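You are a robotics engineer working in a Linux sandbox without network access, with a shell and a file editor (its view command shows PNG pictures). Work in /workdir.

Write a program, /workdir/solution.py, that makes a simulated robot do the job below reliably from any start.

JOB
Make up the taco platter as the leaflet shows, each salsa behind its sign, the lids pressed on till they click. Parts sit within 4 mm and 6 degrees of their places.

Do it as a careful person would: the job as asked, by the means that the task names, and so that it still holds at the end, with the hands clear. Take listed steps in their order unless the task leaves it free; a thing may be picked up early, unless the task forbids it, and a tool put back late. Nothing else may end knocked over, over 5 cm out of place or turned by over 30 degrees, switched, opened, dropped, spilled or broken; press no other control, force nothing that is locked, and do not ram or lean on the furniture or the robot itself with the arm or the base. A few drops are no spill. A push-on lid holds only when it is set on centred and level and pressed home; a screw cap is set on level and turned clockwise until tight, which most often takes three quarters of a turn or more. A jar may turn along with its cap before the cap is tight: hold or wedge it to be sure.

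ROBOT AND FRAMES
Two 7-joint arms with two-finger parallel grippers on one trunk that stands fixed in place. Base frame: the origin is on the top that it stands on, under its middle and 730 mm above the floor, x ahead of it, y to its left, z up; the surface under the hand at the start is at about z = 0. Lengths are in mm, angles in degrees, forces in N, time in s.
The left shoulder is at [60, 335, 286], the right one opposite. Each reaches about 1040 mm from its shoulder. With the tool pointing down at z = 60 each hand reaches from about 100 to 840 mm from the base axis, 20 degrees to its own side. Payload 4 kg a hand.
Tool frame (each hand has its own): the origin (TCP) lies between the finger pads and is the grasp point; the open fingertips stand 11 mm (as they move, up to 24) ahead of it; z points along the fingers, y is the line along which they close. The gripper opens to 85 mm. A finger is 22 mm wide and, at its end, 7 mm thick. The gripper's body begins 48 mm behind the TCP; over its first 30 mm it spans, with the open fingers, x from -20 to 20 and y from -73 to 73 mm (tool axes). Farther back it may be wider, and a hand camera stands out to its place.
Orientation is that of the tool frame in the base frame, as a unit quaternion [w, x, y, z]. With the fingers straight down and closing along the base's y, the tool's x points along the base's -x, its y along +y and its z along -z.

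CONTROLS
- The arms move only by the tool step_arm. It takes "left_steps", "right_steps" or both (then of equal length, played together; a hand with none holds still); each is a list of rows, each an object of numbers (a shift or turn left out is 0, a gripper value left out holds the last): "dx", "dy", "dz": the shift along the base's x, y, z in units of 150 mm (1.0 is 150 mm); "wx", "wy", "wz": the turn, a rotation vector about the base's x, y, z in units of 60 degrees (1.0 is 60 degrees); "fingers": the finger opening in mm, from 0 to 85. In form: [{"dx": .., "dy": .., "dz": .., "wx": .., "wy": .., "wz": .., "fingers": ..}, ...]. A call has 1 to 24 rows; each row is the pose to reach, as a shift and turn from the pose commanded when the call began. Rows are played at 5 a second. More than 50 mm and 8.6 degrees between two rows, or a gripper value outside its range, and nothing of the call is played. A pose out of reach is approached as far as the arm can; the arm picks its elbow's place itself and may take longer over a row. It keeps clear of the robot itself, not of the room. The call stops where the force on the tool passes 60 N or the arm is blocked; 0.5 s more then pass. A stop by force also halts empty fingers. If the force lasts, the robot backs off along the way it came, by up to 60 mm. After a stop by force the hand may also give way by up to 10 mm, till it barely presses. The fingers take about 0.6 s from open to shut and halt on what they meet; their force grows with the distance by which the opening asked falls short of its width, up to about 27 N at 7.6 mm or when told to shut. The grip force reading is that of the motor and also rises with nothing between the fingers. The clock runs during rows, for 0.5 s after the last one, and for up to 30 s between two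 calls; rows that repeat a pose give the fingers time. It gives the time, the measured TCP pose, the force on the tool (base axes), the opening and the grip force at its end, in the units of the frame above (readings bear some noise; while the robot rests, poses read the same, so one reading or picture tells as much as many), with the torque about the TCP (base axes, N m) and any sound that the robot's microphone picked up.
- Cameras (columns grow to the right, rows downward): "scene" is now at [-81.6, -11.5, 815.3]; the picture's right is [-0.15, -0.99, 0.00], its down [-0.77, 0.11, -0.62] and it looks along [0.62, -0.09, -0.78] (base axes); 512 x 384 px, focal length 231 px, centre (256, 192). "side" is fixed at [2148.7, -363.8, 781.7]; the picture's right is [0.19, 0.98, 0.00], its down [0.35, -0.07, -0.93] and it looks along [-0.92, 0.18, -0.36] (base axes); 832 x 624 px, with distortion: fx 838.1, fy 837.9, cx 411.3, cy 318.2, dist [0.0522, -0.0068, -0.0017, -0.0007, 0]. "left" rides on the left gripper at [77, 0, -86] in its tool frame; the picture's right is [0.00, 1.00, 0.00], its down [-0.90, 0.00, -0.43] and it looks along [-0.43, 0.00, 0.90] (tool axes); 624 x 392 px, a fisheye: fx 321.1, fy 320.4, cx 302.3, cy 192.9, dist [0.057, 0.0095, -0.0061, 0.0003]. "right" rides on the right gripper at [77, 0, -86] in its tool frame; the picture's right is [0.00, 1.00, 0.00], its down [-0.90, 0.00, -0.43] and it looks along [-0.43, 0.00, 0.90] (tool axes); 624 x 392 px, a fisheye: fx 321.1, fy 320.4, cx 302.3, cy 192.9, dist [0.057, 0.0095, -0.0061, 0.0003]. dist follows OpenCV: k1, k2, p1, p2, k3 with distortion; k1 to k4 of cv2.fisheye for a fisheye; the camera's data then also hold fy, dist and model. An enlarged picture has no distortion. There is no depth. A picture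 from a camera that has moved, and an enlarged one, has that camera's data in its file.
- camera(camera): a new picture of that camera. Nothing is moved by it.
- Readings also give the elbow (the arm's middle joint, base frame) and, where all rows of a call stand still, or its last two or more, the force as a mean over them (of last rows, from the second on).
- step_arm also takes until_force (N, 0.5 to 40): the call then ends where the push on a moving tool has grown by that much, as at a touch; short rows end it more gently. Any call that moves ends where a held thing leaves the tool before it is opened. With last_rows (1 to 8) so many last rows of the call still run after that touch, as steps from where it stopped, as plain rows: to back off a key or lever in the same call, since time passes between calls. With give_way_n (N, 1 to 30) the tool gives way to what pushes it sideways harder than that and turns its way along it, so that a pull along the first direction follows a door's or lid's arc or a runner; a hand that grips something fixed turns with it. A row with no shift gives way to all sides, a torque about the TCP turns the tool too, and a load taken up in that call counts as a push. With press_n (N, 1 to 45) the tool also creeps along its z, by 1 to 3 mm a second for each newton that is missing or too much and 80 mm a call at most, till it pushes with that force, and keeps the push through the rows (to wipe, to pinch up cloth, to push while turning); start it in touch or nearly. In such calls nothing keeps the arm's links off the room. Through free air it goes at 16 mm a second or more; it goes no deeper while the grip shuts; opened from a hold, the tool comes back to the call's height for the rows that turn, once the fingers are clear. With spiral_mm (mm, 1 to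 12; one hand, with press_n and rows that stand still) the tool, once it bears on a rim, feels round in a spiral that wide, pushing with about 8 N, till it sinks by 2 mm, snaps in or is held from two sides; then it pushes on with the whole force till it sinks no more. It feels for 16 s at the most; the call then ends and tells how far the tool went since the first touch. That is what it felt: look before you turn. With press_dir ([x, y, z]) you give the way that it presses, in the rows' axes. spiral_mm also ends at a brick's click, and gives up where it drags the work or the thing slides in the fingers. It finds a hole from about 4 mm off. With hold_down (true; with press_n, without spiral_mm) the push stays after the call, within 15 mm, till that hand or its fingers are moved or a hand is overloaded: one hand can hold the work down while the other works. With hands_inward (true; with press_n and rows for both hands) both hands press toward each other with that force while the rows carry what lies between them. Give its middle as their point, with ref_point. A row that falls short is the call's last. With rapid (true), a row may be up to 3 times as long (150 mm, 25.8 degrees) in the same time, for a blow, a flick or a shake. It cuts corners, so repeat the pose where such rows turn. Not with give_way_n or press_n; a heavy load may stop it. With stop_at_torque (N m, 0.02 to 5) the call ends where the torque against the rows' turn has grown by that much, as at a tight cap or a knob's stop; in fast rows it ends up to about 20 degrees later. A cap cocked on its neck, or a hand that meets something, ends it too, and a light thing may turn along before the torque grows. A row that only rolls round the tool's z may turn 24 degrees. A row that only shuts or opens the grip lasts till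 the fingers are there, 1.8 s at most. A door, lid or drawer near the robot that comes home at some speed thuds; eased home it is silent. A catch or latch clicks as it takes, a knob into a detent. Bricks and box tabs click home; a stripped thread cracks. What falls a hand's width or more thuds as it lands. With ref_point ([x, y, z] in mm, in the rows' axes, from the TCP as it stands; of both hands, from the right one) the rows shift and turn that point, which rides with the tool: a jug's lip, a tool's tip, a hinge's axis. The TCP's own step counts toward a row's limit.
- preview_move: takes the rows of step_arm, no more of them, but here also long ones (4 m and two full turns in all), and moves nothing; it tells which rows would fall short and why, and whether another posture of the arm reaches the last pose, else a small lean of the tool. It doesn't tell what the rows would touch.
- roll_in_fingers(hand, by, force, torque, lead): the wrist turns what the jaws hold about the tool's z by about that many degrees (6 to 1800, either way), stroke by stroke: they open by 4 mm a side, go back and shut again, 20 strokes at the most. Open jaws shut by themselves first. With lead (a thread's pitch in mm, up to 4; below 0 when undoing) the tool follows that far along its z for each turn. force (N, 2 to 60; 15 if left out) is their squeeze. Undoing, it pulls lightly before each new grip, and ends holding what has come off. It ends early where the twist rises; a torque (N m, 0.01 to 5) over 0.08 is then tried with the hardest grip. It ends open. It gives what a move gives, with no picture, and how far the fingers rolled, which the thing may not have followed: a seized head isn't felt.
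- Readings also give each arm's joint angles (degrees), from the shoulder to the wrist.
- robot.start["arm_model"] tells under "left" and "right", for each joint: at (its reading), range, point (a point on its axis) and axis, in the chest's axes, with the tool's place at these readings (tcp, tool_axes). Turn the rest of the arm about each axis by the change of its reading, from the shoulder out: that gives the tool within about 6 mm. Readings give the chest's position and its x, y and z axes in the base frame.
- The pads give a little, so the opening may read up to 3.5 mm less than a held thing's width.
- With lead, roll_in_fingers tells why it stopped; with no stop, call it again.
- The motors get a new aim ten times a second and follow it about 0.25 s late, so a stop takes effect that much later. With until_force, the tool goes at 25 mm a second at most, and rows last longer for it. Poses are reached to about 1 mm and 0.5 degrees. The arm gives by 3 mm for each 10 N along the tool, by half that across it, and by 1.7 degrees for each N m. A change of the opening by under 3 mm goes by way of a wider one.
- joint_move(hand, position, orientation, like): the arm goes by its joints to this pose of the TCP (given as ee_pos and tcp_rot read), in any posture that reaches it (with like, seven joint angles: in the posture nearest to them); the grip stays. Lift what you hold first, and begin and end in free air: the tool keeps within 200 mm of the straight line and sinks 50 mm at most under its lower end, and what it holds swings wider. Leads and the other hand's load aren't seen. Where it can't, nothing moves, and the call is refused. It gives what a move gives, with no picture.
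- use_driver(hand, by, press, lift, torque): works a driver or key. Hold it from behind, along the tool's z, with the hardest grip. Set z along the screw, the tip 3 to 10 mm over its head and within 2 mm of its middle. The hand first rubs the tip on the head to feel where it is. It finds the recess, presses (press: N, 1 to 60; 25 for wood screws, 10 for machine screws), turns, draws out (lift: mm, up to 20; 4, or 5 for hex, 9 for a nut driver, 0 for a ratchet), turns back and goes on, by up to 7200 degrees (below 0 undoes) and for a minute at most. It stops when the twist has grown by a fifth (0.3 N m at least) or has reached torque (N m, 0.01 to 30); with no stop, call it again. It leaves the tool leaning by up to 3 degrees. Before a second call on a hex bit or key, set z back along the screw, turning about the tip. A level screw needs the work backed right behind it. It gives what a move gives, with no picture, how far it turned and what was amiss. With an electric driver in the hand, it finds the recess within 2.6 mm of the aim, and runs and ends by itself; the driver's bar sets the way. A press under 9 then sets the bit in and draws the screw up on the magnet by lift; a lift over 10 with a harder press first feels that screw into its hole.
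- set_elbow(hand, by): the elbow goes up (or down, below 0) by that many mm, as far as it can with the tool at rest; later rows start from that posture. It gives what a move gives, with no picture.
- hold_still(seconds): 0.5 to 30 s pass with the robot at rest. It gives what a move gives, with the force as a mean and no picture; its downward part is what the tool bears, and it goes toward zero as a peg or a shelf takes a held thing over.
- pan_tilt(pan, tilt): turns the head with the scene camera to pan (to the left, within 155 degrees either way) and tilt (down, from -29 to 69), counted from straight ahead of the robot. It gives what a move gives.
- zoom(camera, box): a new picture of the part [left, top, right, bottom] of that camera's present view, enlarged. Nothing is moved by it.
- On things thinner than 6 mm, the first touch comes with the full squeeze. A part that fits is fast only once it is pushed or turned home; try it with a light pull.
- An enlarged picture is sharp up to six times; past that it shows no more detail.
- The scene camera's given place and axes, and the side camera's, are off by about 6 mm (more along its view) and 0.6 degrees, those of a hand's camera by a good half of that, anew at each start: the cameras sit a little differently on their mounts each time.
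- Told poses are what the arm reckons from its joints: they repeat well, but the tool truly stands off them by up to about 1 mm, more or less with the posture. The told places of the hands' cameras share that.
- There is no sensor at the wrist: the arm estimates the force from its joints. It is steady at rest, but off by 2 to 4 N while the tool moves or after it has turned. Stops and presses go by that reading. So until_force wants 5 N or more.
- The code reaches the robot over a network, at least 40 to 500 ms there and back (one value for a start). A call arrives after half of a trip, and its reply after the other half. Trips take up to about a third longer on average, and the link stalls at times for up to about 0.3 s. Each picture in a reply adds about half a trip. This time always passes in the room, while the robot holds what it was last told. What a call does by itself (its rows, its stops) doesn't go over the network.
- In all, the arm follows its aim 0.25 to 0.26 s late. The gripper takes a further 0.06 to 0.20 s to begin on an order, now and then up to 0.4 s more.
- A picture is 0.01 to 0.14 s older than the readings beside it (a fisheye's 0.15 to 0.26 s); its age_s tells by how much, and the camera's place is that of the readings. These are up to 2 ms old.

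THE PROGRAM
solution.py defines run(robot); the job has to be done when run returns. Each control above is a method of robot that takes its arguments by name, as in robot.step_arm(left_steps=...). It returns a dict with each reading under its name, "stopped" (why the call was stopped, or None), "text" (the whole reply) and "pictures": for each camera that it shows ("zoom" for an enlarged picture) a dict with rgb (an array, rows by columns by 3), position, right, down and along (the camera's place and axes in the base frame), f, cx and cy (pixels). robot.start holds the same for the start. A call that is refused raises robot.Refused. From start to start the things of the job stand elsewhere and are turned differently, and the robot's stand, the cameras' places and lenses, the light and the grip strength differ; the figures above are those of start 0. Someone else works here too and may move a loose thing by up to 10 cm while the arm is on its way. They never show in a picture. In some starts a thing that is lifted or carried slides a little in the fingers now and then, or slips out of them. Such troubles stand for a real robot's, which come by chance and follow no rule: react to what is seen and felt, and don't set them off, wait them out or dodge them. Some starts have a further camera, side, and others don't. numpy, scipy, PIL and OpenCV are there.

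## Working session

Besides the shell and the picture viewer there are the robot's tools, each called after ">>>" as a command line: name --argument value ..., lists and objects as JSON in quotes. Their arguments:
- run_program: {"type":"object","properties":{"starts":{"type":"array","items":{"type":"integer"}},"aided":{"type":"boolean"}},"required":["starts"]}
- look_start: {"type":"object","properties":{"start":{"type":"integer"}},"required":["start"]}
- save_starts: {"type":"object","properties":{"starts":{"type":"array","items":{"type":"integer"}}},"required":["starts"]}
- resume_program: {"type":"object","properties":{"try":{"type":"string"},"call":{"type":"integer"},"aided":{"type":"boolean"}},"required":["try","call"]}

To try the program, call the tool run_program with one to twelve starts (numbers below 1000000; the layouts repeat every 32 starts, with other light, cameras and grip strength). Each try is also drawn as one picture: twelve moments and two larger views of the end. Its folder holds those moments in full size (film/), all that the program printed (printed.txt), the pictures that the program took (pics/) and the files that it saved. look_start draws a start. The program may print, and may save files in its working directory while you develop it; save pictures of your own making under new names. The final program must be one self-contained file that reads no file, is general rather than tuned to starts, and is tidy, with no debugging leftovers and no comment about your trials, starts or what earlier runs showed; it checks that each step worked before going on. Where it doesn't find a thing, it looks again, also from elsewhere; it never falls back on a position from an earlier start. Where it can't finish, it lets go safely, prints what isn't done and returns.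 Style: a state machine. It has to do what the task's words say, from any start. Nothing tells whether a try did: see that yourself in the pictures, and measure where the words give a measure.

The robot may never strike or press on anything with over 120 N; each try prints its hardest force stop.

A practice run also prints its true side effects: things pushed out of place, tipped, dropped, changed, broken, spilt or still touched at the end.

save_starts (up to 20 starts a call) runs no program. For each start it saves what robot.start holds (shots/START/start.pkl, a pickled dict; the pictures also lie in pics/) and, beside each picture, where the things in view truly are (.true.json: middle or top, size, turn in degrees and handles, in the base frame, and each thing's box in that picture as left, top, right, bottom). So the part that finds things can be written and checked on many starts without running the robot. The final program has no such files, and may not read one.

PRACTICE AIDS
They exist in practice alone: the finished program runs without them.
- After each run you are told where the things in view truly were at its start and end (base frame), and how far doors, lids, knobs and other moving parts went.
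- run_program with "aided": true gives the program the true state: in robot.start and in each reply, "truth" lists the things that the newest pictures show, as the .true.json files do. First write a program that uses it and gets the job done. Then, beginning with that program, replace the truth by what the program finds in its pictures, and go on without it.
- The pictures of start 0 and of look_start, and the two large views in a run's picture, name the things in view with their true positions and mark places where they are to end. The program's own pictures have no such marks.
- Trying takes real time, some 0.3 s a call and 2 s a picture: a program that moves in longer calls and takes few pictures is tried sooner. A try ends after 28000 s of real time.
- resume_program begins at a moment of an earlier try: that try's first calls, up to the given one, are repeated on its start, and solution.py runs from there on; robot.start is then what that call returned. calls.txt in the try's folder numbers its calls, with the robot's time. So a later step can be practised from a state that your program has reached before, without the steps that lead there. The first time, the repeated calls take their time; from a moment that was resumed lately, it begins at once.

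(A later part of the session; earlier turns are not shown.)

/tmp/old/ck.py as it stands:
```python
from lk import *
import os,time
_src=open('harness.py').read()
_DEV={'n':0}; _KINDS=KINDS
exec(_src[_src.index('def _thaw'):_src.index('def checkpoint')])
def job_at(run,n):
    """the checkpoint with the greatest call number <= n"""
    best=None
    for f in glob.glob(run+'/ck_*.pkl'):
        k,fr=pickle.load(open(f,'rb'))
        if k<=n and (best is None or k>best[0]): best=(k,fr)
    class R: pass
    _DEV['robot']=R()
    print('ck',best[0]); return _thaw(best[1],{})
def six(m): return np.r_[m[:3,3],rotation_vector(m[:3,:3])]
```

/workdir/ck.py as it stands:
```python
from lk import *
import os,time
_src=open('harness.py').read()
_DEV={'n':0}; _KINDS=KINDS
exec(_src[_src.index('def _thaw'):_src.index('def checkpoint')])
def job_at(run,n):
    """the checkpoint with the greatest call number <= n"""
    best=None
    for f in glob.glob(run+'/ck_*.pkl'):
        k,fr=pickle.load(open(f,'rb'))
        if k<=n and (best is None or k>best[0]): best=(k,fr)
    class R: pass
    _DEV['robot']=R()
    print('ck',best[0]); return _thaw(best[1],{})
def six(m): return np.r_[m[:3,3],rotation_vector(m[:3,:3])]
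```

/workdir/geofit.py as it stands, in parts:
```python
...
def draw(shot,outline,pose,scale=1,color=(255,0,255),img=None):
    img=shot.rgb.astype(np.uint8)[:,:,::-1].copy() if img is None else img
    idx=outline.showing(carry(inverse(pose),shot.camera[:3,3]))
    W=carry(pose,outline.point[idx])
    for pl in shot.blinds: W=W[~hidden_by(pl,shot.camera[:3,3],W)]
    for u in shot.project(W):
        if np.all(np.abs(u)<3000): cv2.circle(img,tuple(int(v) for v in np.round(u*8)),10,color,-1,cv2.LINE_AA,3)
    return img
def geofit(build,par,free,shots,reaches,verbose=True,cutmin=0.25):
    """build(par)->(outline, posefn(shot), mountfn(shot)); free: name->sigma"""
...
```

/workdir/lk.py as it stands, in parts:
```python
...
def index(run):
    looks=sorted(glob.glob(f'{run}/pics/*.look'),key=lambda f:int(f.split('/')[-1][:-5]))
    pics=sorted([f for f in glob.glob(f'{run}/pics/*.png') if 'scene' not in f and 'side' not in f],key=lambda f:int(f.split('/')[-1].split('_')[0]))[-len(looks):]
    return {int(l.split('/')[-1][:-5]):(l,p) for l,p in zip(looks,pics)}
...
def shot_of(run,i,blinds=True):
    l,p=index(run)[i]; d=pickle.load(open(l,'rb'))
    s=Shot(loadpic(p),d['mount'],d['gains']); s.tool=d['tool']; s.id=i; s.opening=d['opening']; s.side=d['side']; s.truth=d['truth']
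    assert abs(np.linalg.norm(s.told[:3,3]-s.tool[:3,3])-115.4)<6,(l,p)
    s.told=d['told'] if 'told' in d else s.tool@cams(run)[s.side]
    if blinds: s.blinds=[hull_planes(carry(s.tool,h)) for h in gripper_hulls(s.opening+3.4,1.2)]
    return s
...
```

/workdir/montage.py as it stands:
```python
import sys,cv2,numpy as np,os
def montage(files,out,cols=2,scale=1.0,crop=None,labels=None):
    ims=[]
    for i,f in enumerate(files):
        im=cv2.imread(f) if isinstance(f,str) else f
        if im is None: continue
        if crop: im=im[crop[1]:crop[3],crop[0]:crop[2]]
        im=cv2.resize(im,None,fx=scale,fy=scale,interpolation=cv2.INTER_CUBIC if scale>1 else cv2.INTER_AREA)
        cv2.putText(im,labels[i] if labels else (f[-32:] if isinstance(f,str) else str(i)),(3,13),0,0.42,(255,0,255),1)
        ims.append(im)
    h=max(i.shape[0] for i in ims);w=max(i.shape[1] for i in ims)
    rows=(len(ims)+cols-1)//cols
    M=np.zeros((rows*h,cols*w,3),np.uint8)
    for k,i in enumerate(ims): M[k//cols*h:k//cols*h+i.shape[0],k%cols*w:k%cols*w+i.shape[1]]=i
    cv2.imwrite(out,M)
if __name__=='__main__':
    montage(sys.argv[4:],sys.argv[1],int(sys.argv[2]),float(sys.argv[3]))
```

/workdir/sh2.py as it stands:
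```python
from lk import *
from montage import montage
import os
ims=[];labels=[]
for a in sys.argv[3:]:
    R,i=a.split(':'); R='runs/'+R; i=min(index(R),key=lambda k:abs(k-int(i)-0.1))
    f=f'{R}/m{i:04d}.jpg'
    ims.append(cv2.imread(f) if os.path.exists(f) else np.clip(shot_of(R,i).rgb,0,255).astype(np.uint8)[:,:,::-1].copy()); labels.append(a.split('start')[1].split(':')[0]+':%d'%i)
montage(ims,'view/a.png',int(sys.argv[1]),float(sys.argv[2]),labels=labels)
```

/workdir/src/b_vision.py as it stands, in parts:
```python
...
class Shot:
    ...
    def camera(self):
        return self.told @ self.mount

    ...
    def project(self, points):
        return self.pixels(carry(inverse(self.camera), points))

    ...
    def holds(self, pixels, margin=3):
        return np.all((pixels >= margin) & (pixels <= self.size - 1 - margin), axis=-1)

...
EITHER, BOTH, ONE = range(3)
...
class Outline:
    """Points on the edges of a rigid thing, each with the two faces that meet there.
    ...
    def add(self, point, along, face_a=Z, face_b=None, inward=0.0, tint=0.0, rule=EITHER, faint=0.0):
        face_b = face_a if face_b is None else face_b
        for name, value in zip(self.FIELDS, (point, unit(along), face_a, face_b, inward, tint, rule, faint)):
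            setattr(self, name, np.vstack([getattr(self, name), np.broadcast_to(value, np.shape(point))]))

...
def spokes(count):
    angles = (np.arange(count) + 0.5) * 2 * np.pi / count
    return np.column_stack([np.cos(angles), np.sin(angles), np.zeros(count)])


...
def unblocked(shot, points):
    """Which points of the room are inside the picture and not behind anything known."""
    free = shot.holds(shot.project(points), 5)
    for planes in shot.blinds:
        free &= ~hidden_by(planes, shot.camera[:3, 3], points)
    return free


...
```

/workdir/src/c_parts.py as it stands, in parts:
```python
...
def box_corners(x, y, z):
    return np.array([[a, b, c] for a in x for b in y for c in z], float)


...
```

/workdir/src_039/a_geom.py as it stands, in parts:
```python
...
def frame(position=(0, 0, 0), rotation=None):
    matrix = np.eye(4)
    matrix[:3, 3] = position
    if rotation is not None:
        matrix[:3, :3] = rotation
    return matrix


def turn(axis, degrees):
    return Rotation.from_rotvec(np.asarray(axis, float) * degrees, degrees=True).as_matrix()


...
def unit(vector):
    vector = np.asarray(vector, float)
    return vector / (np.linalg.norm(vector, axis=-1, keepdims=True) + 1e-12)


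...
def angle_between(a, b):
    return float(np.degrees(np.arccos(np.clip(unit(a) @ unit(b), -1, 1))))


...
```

View /workdir/view/a.png

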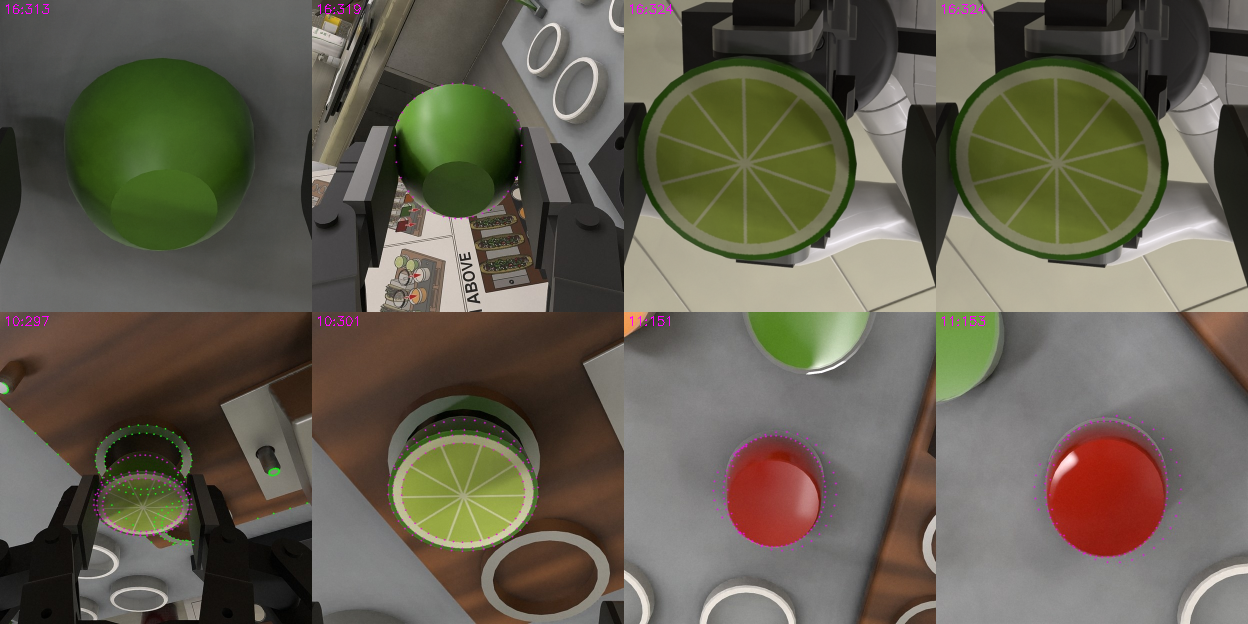

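```bash
cd /workdir && cat > q4.py <<'EOF'
from ck import *
run='runs/040_start16'
shots=[]
for i in sorted(index(run)):
    if i<258 or i>313: continue
    s=shot_of(run,i); T=[t for t in s.truth or [] if 'lime' in t['name'] and t['tilt']>170]
    if not T: continue
    c=np.array(T[0]['centre']); u=s.project(c)
    if s.holds(u,40) and unblocked(s,c+spokes(8)*26).all(): shots.append(s); print(i,round(angle_between(s.camera[:3,3]-c,Z)),c,end='; '); C=c
zs=(0,2,5,9,13,17,21,24)
def build(p):
    o=Outline(); out=spokes(48); P=[(p['r%d'%z],z) for z in zs]
    N=[-Z+0*out]+[unit((z1-z0)*out-(r1-r0)*Z) for (r0,z0),(r1,z1) in zip(P,P[1:])]+[Z+0*out]
    for (r,z),a,b in zip(P,N,N[1:]): o.add(r*out+z*Z,np.cross(Z,out),a,b,inward=-unit(a+b),rule=EITHER,tint=(0,1,-1))
    M=frame((p['x'],p['y'],36),turn(X,180))
    o.rule[:]=ONE
    if 'frozen' in G: o.face_a,o.face_b=G['frozen']
    return o,lambda s:M,lambda s:s.mount
print(); G={}
par=dict(x=C[0],y=C[1],**{'r%d'%z:r for z,r in zip(zs,(11.5,14,16.8,19.3,21,22,22.7,23))})
par,o,pf=geofit(build,par,dict(x=2,y=2,**{'r%d'%z:1.5 for z in zs}),shots,(3,2,1.5,1,1))
from montage import montage
ims=[]
for s in shots[-4:]+shots[:4]:
    img=draw(s,o,pf(s)); u=s.project(C+box_corners((-30,30),(-30,30),(-12,12))); lo=np.maximum(u.min(0),0).astype(int); hi=u.max(0).astype(int); ims.append(cv2.resize(img[lo[1]:hi[1],lo[0]:hi[0]],(300,300)))
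montage(ims,'view/b.png',4,1.0)
EOF
python q4.py; D(){ awk -v a=$2 -v b=$3 '/^[A-Z_]+ @/{n=$3} n>=a && n<=b' runs/$1/dbg.txt | grep -v "board \[" | cut -c1-140; }; D 040_start5 55 80; D 040_start5 331 340;  D 040_start9 177 184; python sh2.py 4 0.5 040_start5:72 040_start5:75 040_start5:335 040_start9:181 040_start9:258 040_start10:319 040_start6:482 040_start6:484
```

```text
258 12 [ 470. -246.   24.]; 261 16 [ 470. -246.   24.]; 263 16 [ 470. -246.   24.]; 265 17 [ 470. -246.   24.]; 267 29 [ 470. -246.   24.]; 307 10 [ 470. -246.   24.]; 310 22 [ 470. -246.   24.]; 313 39 [ 470. -246.   24.]; 
n 452 median 0.141 x=468.88(0.06) y=-245.00(0.05) r0=11.50(1.50) r2=13.18(0.52) r5=16.39(0.24) r9=18.92(0.14) r13=20.82(0.08) r17=21.89(0.08) r21=22.44(0.12) r24=22.95(0.06)
RECOVER @ 55 t 130
SEARCH @ 57 t 134
  measure 64 red sign [ 0.9 -0.6 -0.8  0.2  0.3 -0.5] merit 0.48 | red salsa sign d=[ 0.  -0.7 -2. ] tilt 74.3/74
    red sign [647.  51.  33.] 74 | red salsa sign d=[ 0.  -0.7 -2. ] tilt 74.3/74
CHOOSE @ 64 t 149 red sign cpu 0.3
APPROACH @ 64 t 149
  measure 66 red sign [0.5 0.8 0.7 1.3 0.7 0. ] merit 0.32 | red salsa sign d=[ 0.4  0.  -1.1] tilt 15.0/74
  measure 69 red sign [-0.1 -0.4  0.  -0.1 -0.2 -0. ] merit 0.36 | red salsa sign d=[ 0.3 -0.4 -1.1] tilt 15.2/74
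TAKE @ 69 t 156
  grip left lean -0.0 cost 17.8 0.0 0.0 9.0 7.0 red sign
  width 40.0 0.5
  SETBACK the red sign is not in the grip
RECOVER @ 77 t 170
SEARCH @ 79 t 174
  measure 85 red sign [ 1.8 -0.5 -1.4 -0.3 -2.1 -0.6] merit 0.38 | red salsa sign d=[-0.4 -1.  -2.4] tilt 72.0/74
    red sign [647.  52.  33.] 72 | red salsa sign d=[-0.4 -1.  -2.4] tilt 72.0/74
RECOVER @ 331 t 634
SEARCH @ 333 t 637
  measure 339 red sign [ 33.7   1.8  23.6   4.5 -48.6  -0.6] merit 0.19 | red salsa sign d=[ 20.   -0.6 -13. ] tilt 0.0/73
    orange sign [669. 279.  15.] 90 | orange salsa sign d=[ 1.4 -1.3  1.4] tilt 89.6/90
  SETBACK no hand can bring the orange sign to its place
CHOOSE @ 339 t 650 orange sign cpu 1.1
RECOVER @ 339 t 650
RECOVER @ 177 t 293
SEARCH @ 179 t 296
    orange sign [742. 191.   4.] 94 | orange salsa sign d=[-0.4  2.1 -6.5] tilt 94.0/93
  SETBACK no hand can bring the orange sign to its place
CHOOSE @ 183 t 300 orange sign cpu 0.8
RECOVER @ 183 t 300
```

View /workdir/view/a.png

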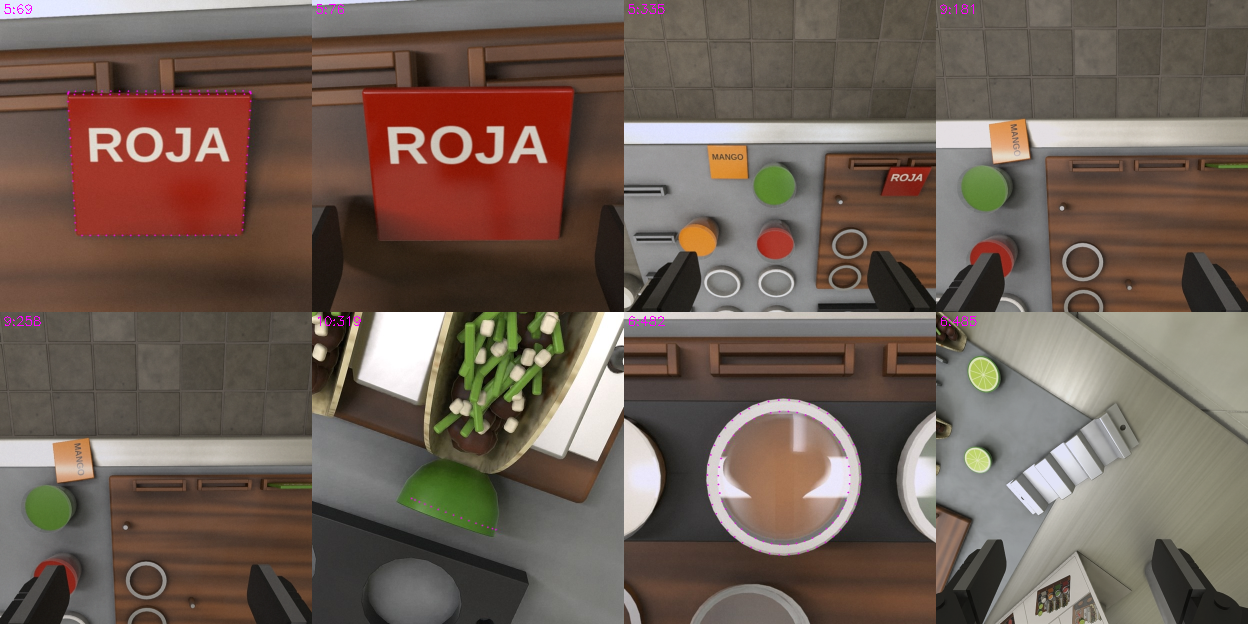

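View /workdir/view/b.png

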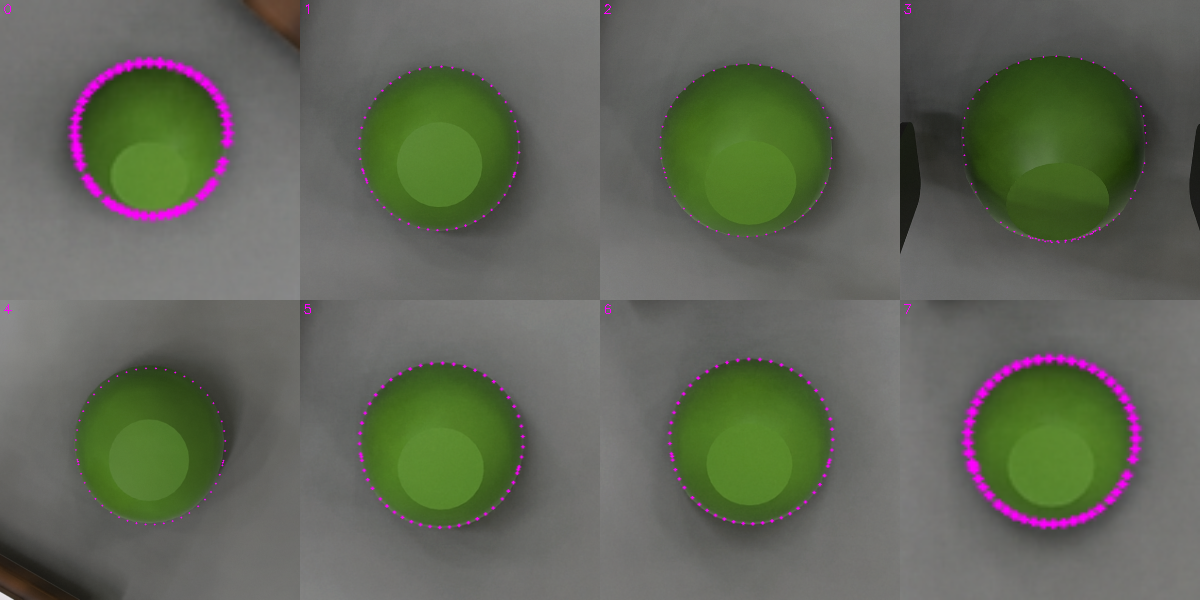

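```bash
cd /workdir && wc -l src/*.py && cat src/a_geom.py src/b_vision.py
```

```text
    94 src/a_geom.py
   417 src/b_vision.py
   354 src/c_parts.py
   269 src/d_arm.py
   328 src/e_world.py
   152 src/f_survey.py
   212 src/g_grips.py
   267 src/h_porter.py
   261 src/i_job.py
  2354 total
import collections
import contextlib
import copy
import enum
import functools
import heapq
import itertools

import cv2
import numpy as np
from scipy.optimize import linear_sum_assignment
from scipy.spatial import ConvexHull, QhullError
from scipy.spatial.transform import Rotation

X, Y, Z = np.eye(3)


# ---------------------------------------------------------------- rigid frames

def frame(position=(0, 0, 0), rotation=None):
    matrix = np.eye(4)
    matrix[:3, 3] = position
    if rotation is not None:
        matrix[:3, :3] = rotation
    return matrix


def turn(axis, degrees):
    return Rotation.from_rotvec(np.asarray(axis, float) * degrees, degrees=True).as_matrix()


def turn_between(a, b):
    """The smallest rotation that takes direction a to direction b."""
    return turn(unit(np.cross(unit(a), unit(b))), angle_between(a, b))


def nudge(six):
    """A frame from a shift in mm and a rotation vector in degrees."""
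    return frame(six[:3], turn(six[3:6], 1.0))


def rotation_vector(rotation):
    return Rotation.from_matrix(rotation).as_rotvec(degrees=True)


def step_between(a, b):
    """The shift and the turn, along the base's axes, that take one frame to another."""
    return np.r_[b[:3, 3] - a[:3, 3], rotation_vector(b[:3, :3] @ a[:3, :3].T)]


def stepped(matrix, step):
    return frame(matrix[:3, 3] + step[:3], turn(step[3:], 1.0) @ matrix[:3, :3])


def inverse(matrix):
    rotation = matrix[:3, :3].T
    return frame(-rotation @ matrix[:3, 3], rotation)


def carry(matrix, points):
    return np.asarray(points, float) @ matrix[:3, :3].T + matrix[:3, 3]


def shifted(matrix, shift):
    return frame(matrix[:3, 3] + shift, matrix[:3, :3])


def unit(vector):
    vector = np.asarray(vector, float)
    return vector / (np.linalg.norm(vector, axis=-1, keepdims=True) + 1e-12)


def azimuth(vector):
    return float(np.degrees(np.arctan2(vector[1], vector[0])))


def angle_between(a, b):
    return float(np.degrees(np.arccos(np.clip(unit(a) @ unit(b), -1, 1))))


def angle_apart(a, b):
    return float(np.linalg.norm(rotation_vector(a[:3, :3] @ b[:3, :3].T)))


def wrapped(degrees, period=360.0):
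    return (degrees + period / 2) % period - period / 2


def spin(degrees):
    return frame(rotation=turn(Z, degrees))


def heading(degrees):
    return turn(Z, degrees) @ X


# ---------------------------------------------------------------- pictures and edge models

class Shot:
    """One picture with its camera. `mount` corrects the camera's told place."""

    def __init__(self, picture, mount=None, gains=1.0):
        self.rgb = np.asarray(picture["rgb"], np.float32) * np.float32(gains)
        self.ceiling = 240 * np.float32(gains)
        axes = np.column_stack([picture["right"], picture["down"], picture["along"]])
        self.told = frame(picture["position"], Rotation.from_matrix(axes).as_matrix())
        self.mount = np.eye(4) if mount is None else mount
        self.focal = np.array([picture["f"], picture.get("fy", picture["f"])], float)
        self.centre = np.array([picture["cx"], picture["cy"]], float) - 0.5
        self.fisheye = np.array(picture["dist"], float) if picture.get("model") == "fisheye" else None
        self.size = np.array(self.rgb.shape[1::-1])
        self.blinds = []
        self._blurred = {}

    @property
    def camera(self):
        return self.told @ self.mount

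    def pixels(self, local):
        """Pixels of points given in the camera's own frame."""
        if self.fisheye is None:
            flat = local[..., :2] / np.maximum(local[..., 2:], 1.0)
        else:
            radius = np.hypot(local[..., 0], local[..., 1]) + 1e-9
            theta = np.arctan2(radius, local[..., 2])
            theta = theta * np.polyval(np.r_[self.fisheye[::-1], 1.0], np.minimum(theta, 1.3) ** 2)
            flat = local[..., :2] * (theta / radius)[..., None]
        return flat * self.focal + self.centre

    def project(self, points):
        return self.pixels(carry(inverse(self.camera), points))

    def rays(self, pixels):
        flat = (np.asarray(pixels, float) - self.centre) / self.focal
        if self.fisheye is not None:
            bent = np.linalg.norm(flat, axis=-1, keepdims=True) + 1e-9
            theta = bent
            for _ in range(6):
                theta = bent / np.polyval(np.r_[self.fisheye[::-1], 1.0], theta ** 2)
            flat = flat * np.tan(theta) / bent
        local = np.concatenate([flat, np.ones_like(flat[..., :1])], -1)
        return unit(local) @ self.camera[:3, :3].T

    def on_level(self, pixels, height):
        rays, eye = self.rays(pixels), self.camera[:3, 3]
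        return eye + rays * ((height - eye[2]) / np.minimum(rays[..., 2:], -1e-3))

    def burnt(self, rgb):
        """Which of the picture's colours have a channel at the camera's limit."""
        return np.any(rgb >= self.ceiling, axis=-1)

    def holds(self, pixels, margin=3):
        return np.all((pixels >= margin) & (pixels <= self.size - 1 - margin), axis=-1)

    def sample(self, pixels, blur=0.0):
        blur = 0.0 if blur < 0.5 else 2.0 ** (round(2 * np.log2(blur)) / 2)
        if blur not in self._blurred:
            self._blurred[blur] = cv2.GaussianBlur(self.rgb, (0, 0), blur) if blur else self.rgb
        grid = np.asarray(pixels, np.float32).reshape(len(pixels), -1, 2)
        colours = cv2.remap(self._blurred[blur], grid, None, cv2.INTER_LINEAR, borderMode=cv2.BORDER_REPLICATE)
        return colours.reshape(pixels.shape[:-1] + (3,))


def hidden_by(planes, eye, points, slack=0.3):
    """Which points lie behind a convex solid, given as outward planes, as seen from the eye."""
    at_eye = planes[:, :3] @ eye + planes[:, 3] + slack
    slope = (points - eye) @ planes[:, :3].T
    crossing = -at_eye / np.where(np.abs(slope) < 1e-9, 1e-9, slope)
    enter = np.where(slope < 0, crossing, 0.0).max(axis=1)
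    leave = np.where(slope >= 0, crossing, 1.0).min(axis=1)
    return enter < leave


def hull_planes(points):
    return np.unique(ConvexHull(points).equations.round(5), axis=0)


EITHER, BOTH, ONE = range(3)
ARM_PLAY = 0.9


class Outline:
    """Points on the edges of a rigid thing, each with the two faces that meet there.

    A `tint` is a colour weighting that is greater on the `inward` side of the edge; without one any
    contrast counts. An edge shows while EITHER face is toward the eye, or as its `rule` says: while
    BOTH are, or just ONE as on a silhouette. It can be counted on only while the line of sight is at
    least `faint` degrees off the thing's z.
    """
    FIELDS = ("point", "along", "face_a", "face_b", "inward", "tint", "rule", "faint")

    def __init__(self):
        for name in self.FIELDS:
            setattr(self, name, np.zeros((0, 3)))
        self.solids, self.patches, self.origin = [], [], np.eye(4)

    def add(self, point, along, face_a=Z, face_b=None, inward=0.0, tint=0.0, rule=EITHER, faint=0.0):
        face_b = face_a if face_b is None else face_b
        for name, value in zip(self.FIELDS, (point, unit(along), face_a, face_b, inward, tint, rule, faint)):
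            setattr(self, name, np.vstack([getattr(self, name), np.broadcast_to(value, np.shape(point))]))

    def line(self, start, end, count, *faces, **looks):
        start, end = np.array(start, float), np.array(end, float)
        steps = (np.arange(count)[:, None] + 0.75) / (count + 0.5)
        self.add(start + steps * (end - start), end - start, *faces, **looks)

    def circle(self, centre, radius, count, face=Z, wall=None, inward=(-1, 0), **looks):
        """A level circle; `wall`, the normal of the second face at it, and `inward` are (radial, upward)."""
        out = spokes(count)
        wall = None if wall is None else wall[0] * out + wall[1] * Z
        self.add(centre + radius * out, np.cross(Z, out), face, wall, inward[0] * out + inward[1] * Z, **looks)

    def lathe(self, profile, centre=(0, 0, 0), sides=48, **looks):
        """The silhouette of a body of revolution; the profile runs upward as (radius, height)."""
        out, half = spokes(sides), 180.0 / sides
        for (r0, z0), (r1, z1) in zip(profile, profile[1:]):
            normal = unit((z1 - z0) * out - (r1 - r0) * Z)
            self.add(centre + (r0 + r1) / 2 * out + (z0 + z1) / 2 * Z, (r1 - r0) * out + (z1 - z0) * Z,
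                     normal @ turn(Z, half), normal @ turn(Z, -half), inward=-normal, rule=ONE, **looks)

    def bowl(self, centre, radius, **looks):
        """The silhouette of a ball's lower half."""
        out = spokes(40)
        for latitude in range(5, 60, 10):
            above, normal, below = (np.cos(angle) * out - np.sin(angle) * Z for angle in np.radians(latitude + np.array([-5, 0, 5])))
            self.add(centre + radius * normal, np.cross(Z, out), above, below, inward=-normal, rule=ONE, **looks)

    def solid(self, corners):
        self.solids.append(hull_planes(np.array(corners, float)))

    def patch(self, points, face, colour):
        """Points of a face that should show in the named colour: the shorter its normal, the more squarely it must be seen.

        A normal of zero shows from all sides.
        """
        self.patches.append((np.array(points, float), np.array(face, float), colour))

    def coloured(self, eye):
        """The points of each patch that face an eye given in the thing's own frame, with their colour."""
        return [(points[unit(eye - points) @ face >= 0.15 * face.any()], colour) for points, face, colour in self.patches]

    def move(self, matrix):
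        self.point, self.origin = carry(matrix, self.point), matrix
        for name in ("along", "face_a", "face_b", "inward"):
            setattr(self, name, getattr(self, name) @ matrix[:3, :3].T)
        self.solids = [planes @ inverse(matrix) for planes in self.solids]
        self.patches = [(carry(matrix, points), matrix[:3, :3] @ face, colour) for points, face, colour in self.patches]

    def squashed(self, factor):
        """The same outline, narrower along y."""
        shape = copy.copy(self)
        shape.point = self.point * (1, factor, 1)
        return shape

    def distinct(self, eye, index):
        return abs(unit(eye - self.origin[:3, 3]) @ self.origin[:3, 2]) <= np.cos(np.radians(self.faint[index, 0]))

    def showing(self, eye):
        """Indices of the edge points that face an eye given in the thing's own frame."""
        sight = unit(eye - self.point)
        a, b = np.sum(sight * self.face_a, 1), np.sum(sight * self.face_b, 1)
        shown = np.choose(self.rule[:, 0].astype(int), (np.maximum(a, b) > 0.08, np.minimum(a, b) > 0, a * b < 0))
        shown &= np.abs(np.sum(sight * self.along, 1)) < 0.96
        index = np.flatnonzero(shown)
        for planes in self.solids:
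            index = index[~hidden_by(planes, eye, self.point[index])]
        return index


def spokes(count):
    angles = (np.arange(count) + 0.5) * 2 * np.pi / count
    return np.column_stack([np.cos(angles), np.sin(angles), np.zeros(count)])


def find_edges(shot, outline, pose, reach):
    """Looks across each visible edge point, `reach` mm either way, for the edge in the picture.

    Returns the points' indices, the pixels found, the normals scaled from pixels to mm, and the
    contrast at each.
    """
    camera = shot.camera
    index = outline.showing(carry(inverse(pose), camera[:3, 3]))
    world = carry(pose, outline.point[index])
    keep = unblocked(shot, world)
    index, world = index[keep], world[keep]
    if len(index) == 0:
        return index, np.zeros((0, 2)), np.zeros((0, 2)), np.zeros(0)
    rotation = pose[:3, :3].T
    pixels = shot.project(world)
    tangent = unit(shot.project(world + 0.1 * outline.along[index] @ rotation) - pixels)
    normal = tangent @ np.array([[0, 1.0], [-1.0, 0]])
    inward = shot.project(world + 0.1 * outline.inward[index] @ rotation) - pixels
    normal *= np.where(np.sum(inward * normal, 1) < 0, -1.0, 1.0)[:, None]
    across = unit(np.cross(world - camera[:3, 3], outline.along[index] @ rotation))
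    scale = np.abs(np.sum((shot.project(world + 0.1 * across) - pixels) * normal, 1)) * 10 + 1e-3
    step = max(0.7, reach * np.median(scale) / 12)
    offsets = np.arange(-15, 16) * step
    grid = (pixels[:, None, None] + offsets[:, None, None] * normal[:, None, None]
            + np.arange(-2, 3)[:, None] * max(step, 1.3) * tangent[:, None, None])
    profile = shot.sample(grid, max(0.6 * step, 0.7)).mean(axis=2)
    lag = 2 if step < 1.0 else 1
    slope = (profile[:, 2 + lag:29 + lag] - profile[:, 2 - lag:29 - lag]) * (3.0 / (2 * lag * min(step, 1.5)))
    tint = outline.tint[index]
    contrast = np.where(np.any(tint != 0, axis=1)[:, None], np.einsum("nlc,nc->nl", slope, tint),
                        np.linalg.norm(slope, axis=2) / np.sqrt(3))
    middle = contrast[:, 1:-1]
    peak = (middle >= contrast[:, :-2]) & (middle > contrast[:, 2:]) & (middle > 0)
    distance = offsets[3:-3] / np.maximum(reach * scale, 2.5)[:, None]
    merit = np.sqrt(np.maximum(middle, 0)) * peak * np.exp(-distance ** 2)
    best = np.argmax(merit, axis=1) + 1
    rows = np.arange(len(index))
    before, at, after = (contrast[rows, best + k] for k in (-1, 0, 1))
    fraction = np.clip(0.5 * (after - before) / np.maximum(2 * at - before - after, 1e-6), -0.5, 0.5)
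    found = pixels + normal * (offsets[best + 2] + fraction * step)[:, None]
    return index, found, normal / scale[:, None], np.where(merit.max(axis=1) > 0, at, 0.0)


def unblocked(shot, points):
    """Which points of the room are inside the picture and not behind anything known."""
    free = shot.holds(shot.project(points), 5)
    for planes in shot.blinds:
        free &= ~hidden_by(planes, shot.camera[:3, 3], points)
    return free


def fit(outline, shots, start, spread, reaches, axes=np.eye(3), mount_spread=()):
    """Refines a pose until the outline lies on the pictures' edges.

    `spread` is how far it may stray from `start`: three shifts and three turns along `axes`. With a
    `mount_spread` the camera mount that the shots share is refined as well. The arm stands a little
    off its reading in each posture, so all shots but the last may see the thing slightly shifted.
    """
    sigma = np.array([*spread, *mount_spread] + [ARM_PLAY] * 2 * (len(shots) - 1), float)
    first_mount, first_play = shots[0].mount.copy(), 6 + len(mount_spread)

    def poses_of(values):
        pose = frame(start[:3, 3] + axes @ values[:3], turn(axes @ values[3:6], 1.0) @ start[:3, :3])
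        return [shifted(pose, (x, y, 0)) for x, y in values[first_play:].reshape(-1, 2)] + [pose]

    def mount_of(values):
        return first_mount @ nudge(values[6:12])

    def gaps(values, matches):
        parts = []
        for shot, pose, (index, found, normal, _) in zip(shots, poses_of(values), matches):
            camera = shot.told @ mount_of(values) if mount_spread else shot.camera
            parts.append(np.sum((shot.pixels(carry(inverse(camera) @ pose, outline.point[index])) - found) * normal, 1))
        return np.concatenate(parts)

    values = np.zeros(len(sigma))
    for reach in reaches:
        matches = [find_edges(shot, outline, pose, reach) for shot, pose in zip(shots, poses_of(values))]
        contrast = np.concatenate([match[3] for match in matches])
        if len(contrast) < 8:
            break
        gap = gaps(values, matches)
        slopes = np.column_stack([(gaps(values + 0.02 * unit_step, matches) - gap) / 0.02
                                  for unit_step in np.eye(len(sigma))])
        cut = max(0.3, 0.4 * reach)
        change = np.zeros(len(sigma))
        for round_ in range(7):
            wide = cut * (2.0 if round_ < 2 else 1.0)
            weight = contrast ** 2 / (contrast ** 2 + 64) / (1 + ((gap + slopes @ change) / wide) ** 2) ** 2
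            weight /= (2 * cut) ** 2
            change = -np.linalg.solve(slopes.T @ (slopes * weight[:, None]) + np.diag(sigma ** -2),
                                      slopes.T @ (weight * gap) + values / sigma ** 2)
        values = values + change
        if mount_spread:
            shots[0].mount[:] = mount_of(values)
    return poses_of(values)[-1]


def edge_support(outline, shots, pose):
    """The share of the visible edge points that lie on an edge in the pictures, and their number.

    Edges of each direction weigh about the same, so that one long line does not make a match.
    Overexposed faces bleed over their edges, which are therefore allowed more play.
    """
    hits, weights = [], []
    poses = [fit(outline, [shot], pose, (ARM_PLAY, ARM_PLAY, 0.01, 0.01, 0.01, 0.01), (3, 2, 1.2)) for shot in shots[:-1]] + [pose]
    for shot, pose in zip(shots, poses):
        matches = find_edges(shot, outline, pose, 1.5)
        sure = outline.distinct(carry(inverse(pose), shot.camera[:3, 3]), matches[0])
        index, found, normal, contrast = (part[sure] for part in matches)
        gap = np.abs(np.sum((shot.project(carry(pose, outline.point[index])) - found) * normal, 1))
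        tolerance = np.maximum(0.6, 1.1 * np.linalg.norm(normal, axis=1))
        if len(index):
            beside = found[:, None] + unit(normal)[:, None] * np.array([[-3.0], [3.0]])
            tolerance *= 1 + 0.7 * shot.burnt(shot.sample(beside)).any(axis=1)
        hits.extend(np.exp(-(gap / tolerance) ** 4) * contrast ** 2 / (contrast ** 2 + 36))
        weights.extend(1 / (8 + ((unit(normal) @ unit(normal).T) ** 8).sum(1)))
    return (float(np.average(hits, weights=weights)) if hits else 0.0), len(hits)


# Each colour as boxes of hue (degrees), saturation and value, with the mat's grey at 0.5.
COLOURS = {
    "red": [((-25, 13), (0.25, 1), (0.1, 3)), ((-25, 10), (0.14, 1), (0.7, 3))],
    "orange": [((17, 42), (0.6, 1), (0.3, 3)), ((22, 38), (0.38, 1), (0.62, 3)), ((15, 34), (0.2, 1), (0.8, 3))],
    "green": [((77, 130), (0.25, 1), (0.1, 3)), ((77, 130), (0.15, 1), (0.65, 3))],
    "white": [((-180, 180), (0, 0.22), (0.58, 3))],
    "glare": [((-180, 180), (0, 0.2), (0.8, 3))],
    "pale": [((-180, 180), (0, 0.3), (0.25, 3))],
    "black": [((-180, 180), (0, 0.3), (0, 0.42))],
    "wood": [((10, 32), (0.2, 0.8), (0.2, 0.85))],
    "lime": [((56, 77), (0.25, 0.75), (0.35, 3))],
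    "shell": [((28, 60), (0.14, 0.6), (0.25, 3))],
    "filling": [((-20, 125), (0.25, 1), (0, 3))],
}


def has_colour(rgb, name):
    hsv = cv2.cvtColor(np.float32(rgb).reshape(1, -1, 3) / 255, cv2.COLOR_RGB2HSV)[0]
    hsv[:, 0] = wrapped(hsv[:, 0])
    inside = [np.all((hsv >= low) & (hsv <= high), axis=1) for low, high in np.array(COLOURS[name]).transpose(0, 2, 1)]
    return np.any(inside, axis=0).reshape(np.shape(rgb)[:-1])


def colour_support(outline, shots, pose):
    """The share of the visible patch points that have their colour, glare counting little; 1 where none shows."""
    hits, weights = [], []
    for shot in shots:
        for points, colour in outline.coloured(carry(inverse(pose), shot.camera[:3, 3])):
            world = carry(pose, points)
            world = world[unblocked(shot, world)] if len(world) else world
            if len(world):
                rgb = shot.sample(shot.project(world), 1.0)
                hit = has_colour(rgb, colour)
                hits.extend(hit)
                weights.extend(np.where(~hit & (has_colour(rgb, "glare") | shot.burnt(rgb)), 0.15, 1.0))
    return float(np.average(hits, weights=weights)) if hits else 1.0


class Plan:
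    """A picture redrawn from straight above on a level, for searching it with an outline."""
    CELL = 3
    BINS = 16

    def __init__(self, shot, centre, half, level):
        self.shot, self.low, self.level, self.eye = shot, centre[:2] - half, level, shot.camera[:3, 3]
        self.cells = np.ceil(np.full(2, 2.0) * half / self.CELL).astype(int)
        x, y = np.meshgrid(*(self.low[k] + np.arange(self.cells[k] * self.CELL) - 1 for k in (0, 1)), indexing="ij")
        pixels = shot.project(np.stack([x, y, np.full_like(x, level)], -1))
        fineness = shot.focal[0] / (self.eye[2] - level)
        self.rgb = cv2.GaussianBlur(shot.sample(pixels, 0.4 * fineness), (0, 0), 0.8)
        self.seen = shot.holds(pixels)
        self._strength = {}

    def strength(self, tint):
        """For each direction of an edge's normal, how clearly each cell holds such an edge."""
        if tint not in self._strength:
            grey = self.rgb @ np.float32(tint if any(tint) else (1 / 3, 1 / 3, 1 / 3))
            gx, gy = (cv2.Sobel(grey, cv2.CV_32F, k, 1 - k) / 8 for k in (0, 1))
            size = np.hypot(gx, gy) + 1e-6
            weight = self.seen * size / (size + 3.0)
            maps = []
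            for direction in spokes(self.BINS) @ turn(Z, 180 / self.BINS):
                match = (gx * np.float32(direction[0]) + gy * np.float32(direction[1])) / size
                maps.append(self.pooled(cv2.pow(np.maximum(match, 0) if any(tint) else np.abs(match), 8) * weight))
            maps = np.array(maps)
            self._strength[tint] = maps - 0.6 * np.roll(maps, self.BINS // 4, axis=0)
        return self._strength[tint]

    def pooled(self, fine):
        return cv2.resize(cv2.dilate(np.float32(fine), np.ones((4, 4), np.uint8)), tuple(self.cells[::-1]),
                          interpolation=cv2.INTER_AREA)

    def evidence(self, cue, point, pad, maps):
        """For each cell, how well a cue shows at a point offset from it: a colour's name, or (tint, direction)."""
        rise = 8 * round(point[2] / 8)
        if cue in COLOURS and cue not in maps:
            maps[cue] = self.pooled(has_colour(self.rgb, cue) & self.seen)
        if (cue, rise) not in maps:
            flat = maps[cue] if cue in COLOURS else self.strength(cue[0])[cue[1]]
            scale = (self.eye[2] - self.level) / (self.eye[2] - self.level - rise)
            nadir = ((self.eye[:2] - self.low) / self.CELL)[::-1]
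            warp = np.column_stack([scale * np.eye(2), nadir * (1 - scale) - pad * scale])
            maps[cue, rise] = cv2.warpAffine(flat, warp, tuple(self.cells[::-1] + 2 * pad),
                                             flags=cv2.INTER_LINEAR | cv2.WARP_INVERSE_MAP)
        i, j = np.round(point[:2] / self.CELL).astype(int) + pad
        return maps[cue, rise][i:i + self.cells[0], j:j + self.cells[1]]

    def scores(self, outline, attitudes):
        """For each cell, the best score of an outline there and the attitude that has it."""
        pad = int(np.linalg.norm(outline.point, axis=1).max() / self.CELL) + 12
        best, choice, maps = np.full(self.cells, -1.0, np.float32), np.zeros(self.cells, int), {}
        for number, attitude in enumerate(attitudes):
            eye = carry(inverse(attitude), 2000 * Z)
            index = outline.showing(eye)
            index = index[outline.distinct(eye, index)]
            index = index[np.linspace(0, len(index) - 1, min(len(index), 110)).astype(int)]
            normals = np.cross(Z, outline.along[index] @ attitude[:3, :3].T)
            normals[np.sum(normals * (outline.inward[index] @ attitude[:3, :3].T), 1) < 0] *= -1
            bins = np.round(np.arctan2(normals[:, 1], normals[:, 0]) * self.BINS / (2 * np.pi)).astype(int) % self.BINS
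            edges = list(zip(zip(map(tuple, outline.tint[index]), bins), carry(attitude, outline.point[index])))
            colours = [(colour, point) for points, colour in outline.coloured(eye) for point in carry(attitude, points)]
            total = sum(self.evidence(cue, point, pad, maps) for cue, point in edges) / len(edges)
            if colours:
                total *= 0.2 + 0.8 * sum(self.evidence(cue, point, pad, maps) for cue, point in colours) / len(colours)
            choice[total > best] = number
            best = np.maximum(best, total)
        return best, choice

    def search(self, outline, attitudes, apart):
        """Yields (score, shot, pose) for the likeliest places of an outline in attitudes that rest on z = 0."""
        best, choice = self.scores(outline, attitudes)
        least = max(0.06, 0.3 * best.max())
        while best.max() > least:
            cell = np.array(np.unravel_index(np.argmax(best), best.shape))
            place = np.r_[self.low + cell * self.CELL, self.level]
            yield best.max(), self.shot, shifted(attitudes[choice[tuple(cell)]], place)
            cv2.circle(best, (int(cell[1]), int(cell[0])), int(apart / self.CELL), -1.0, -1)
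```

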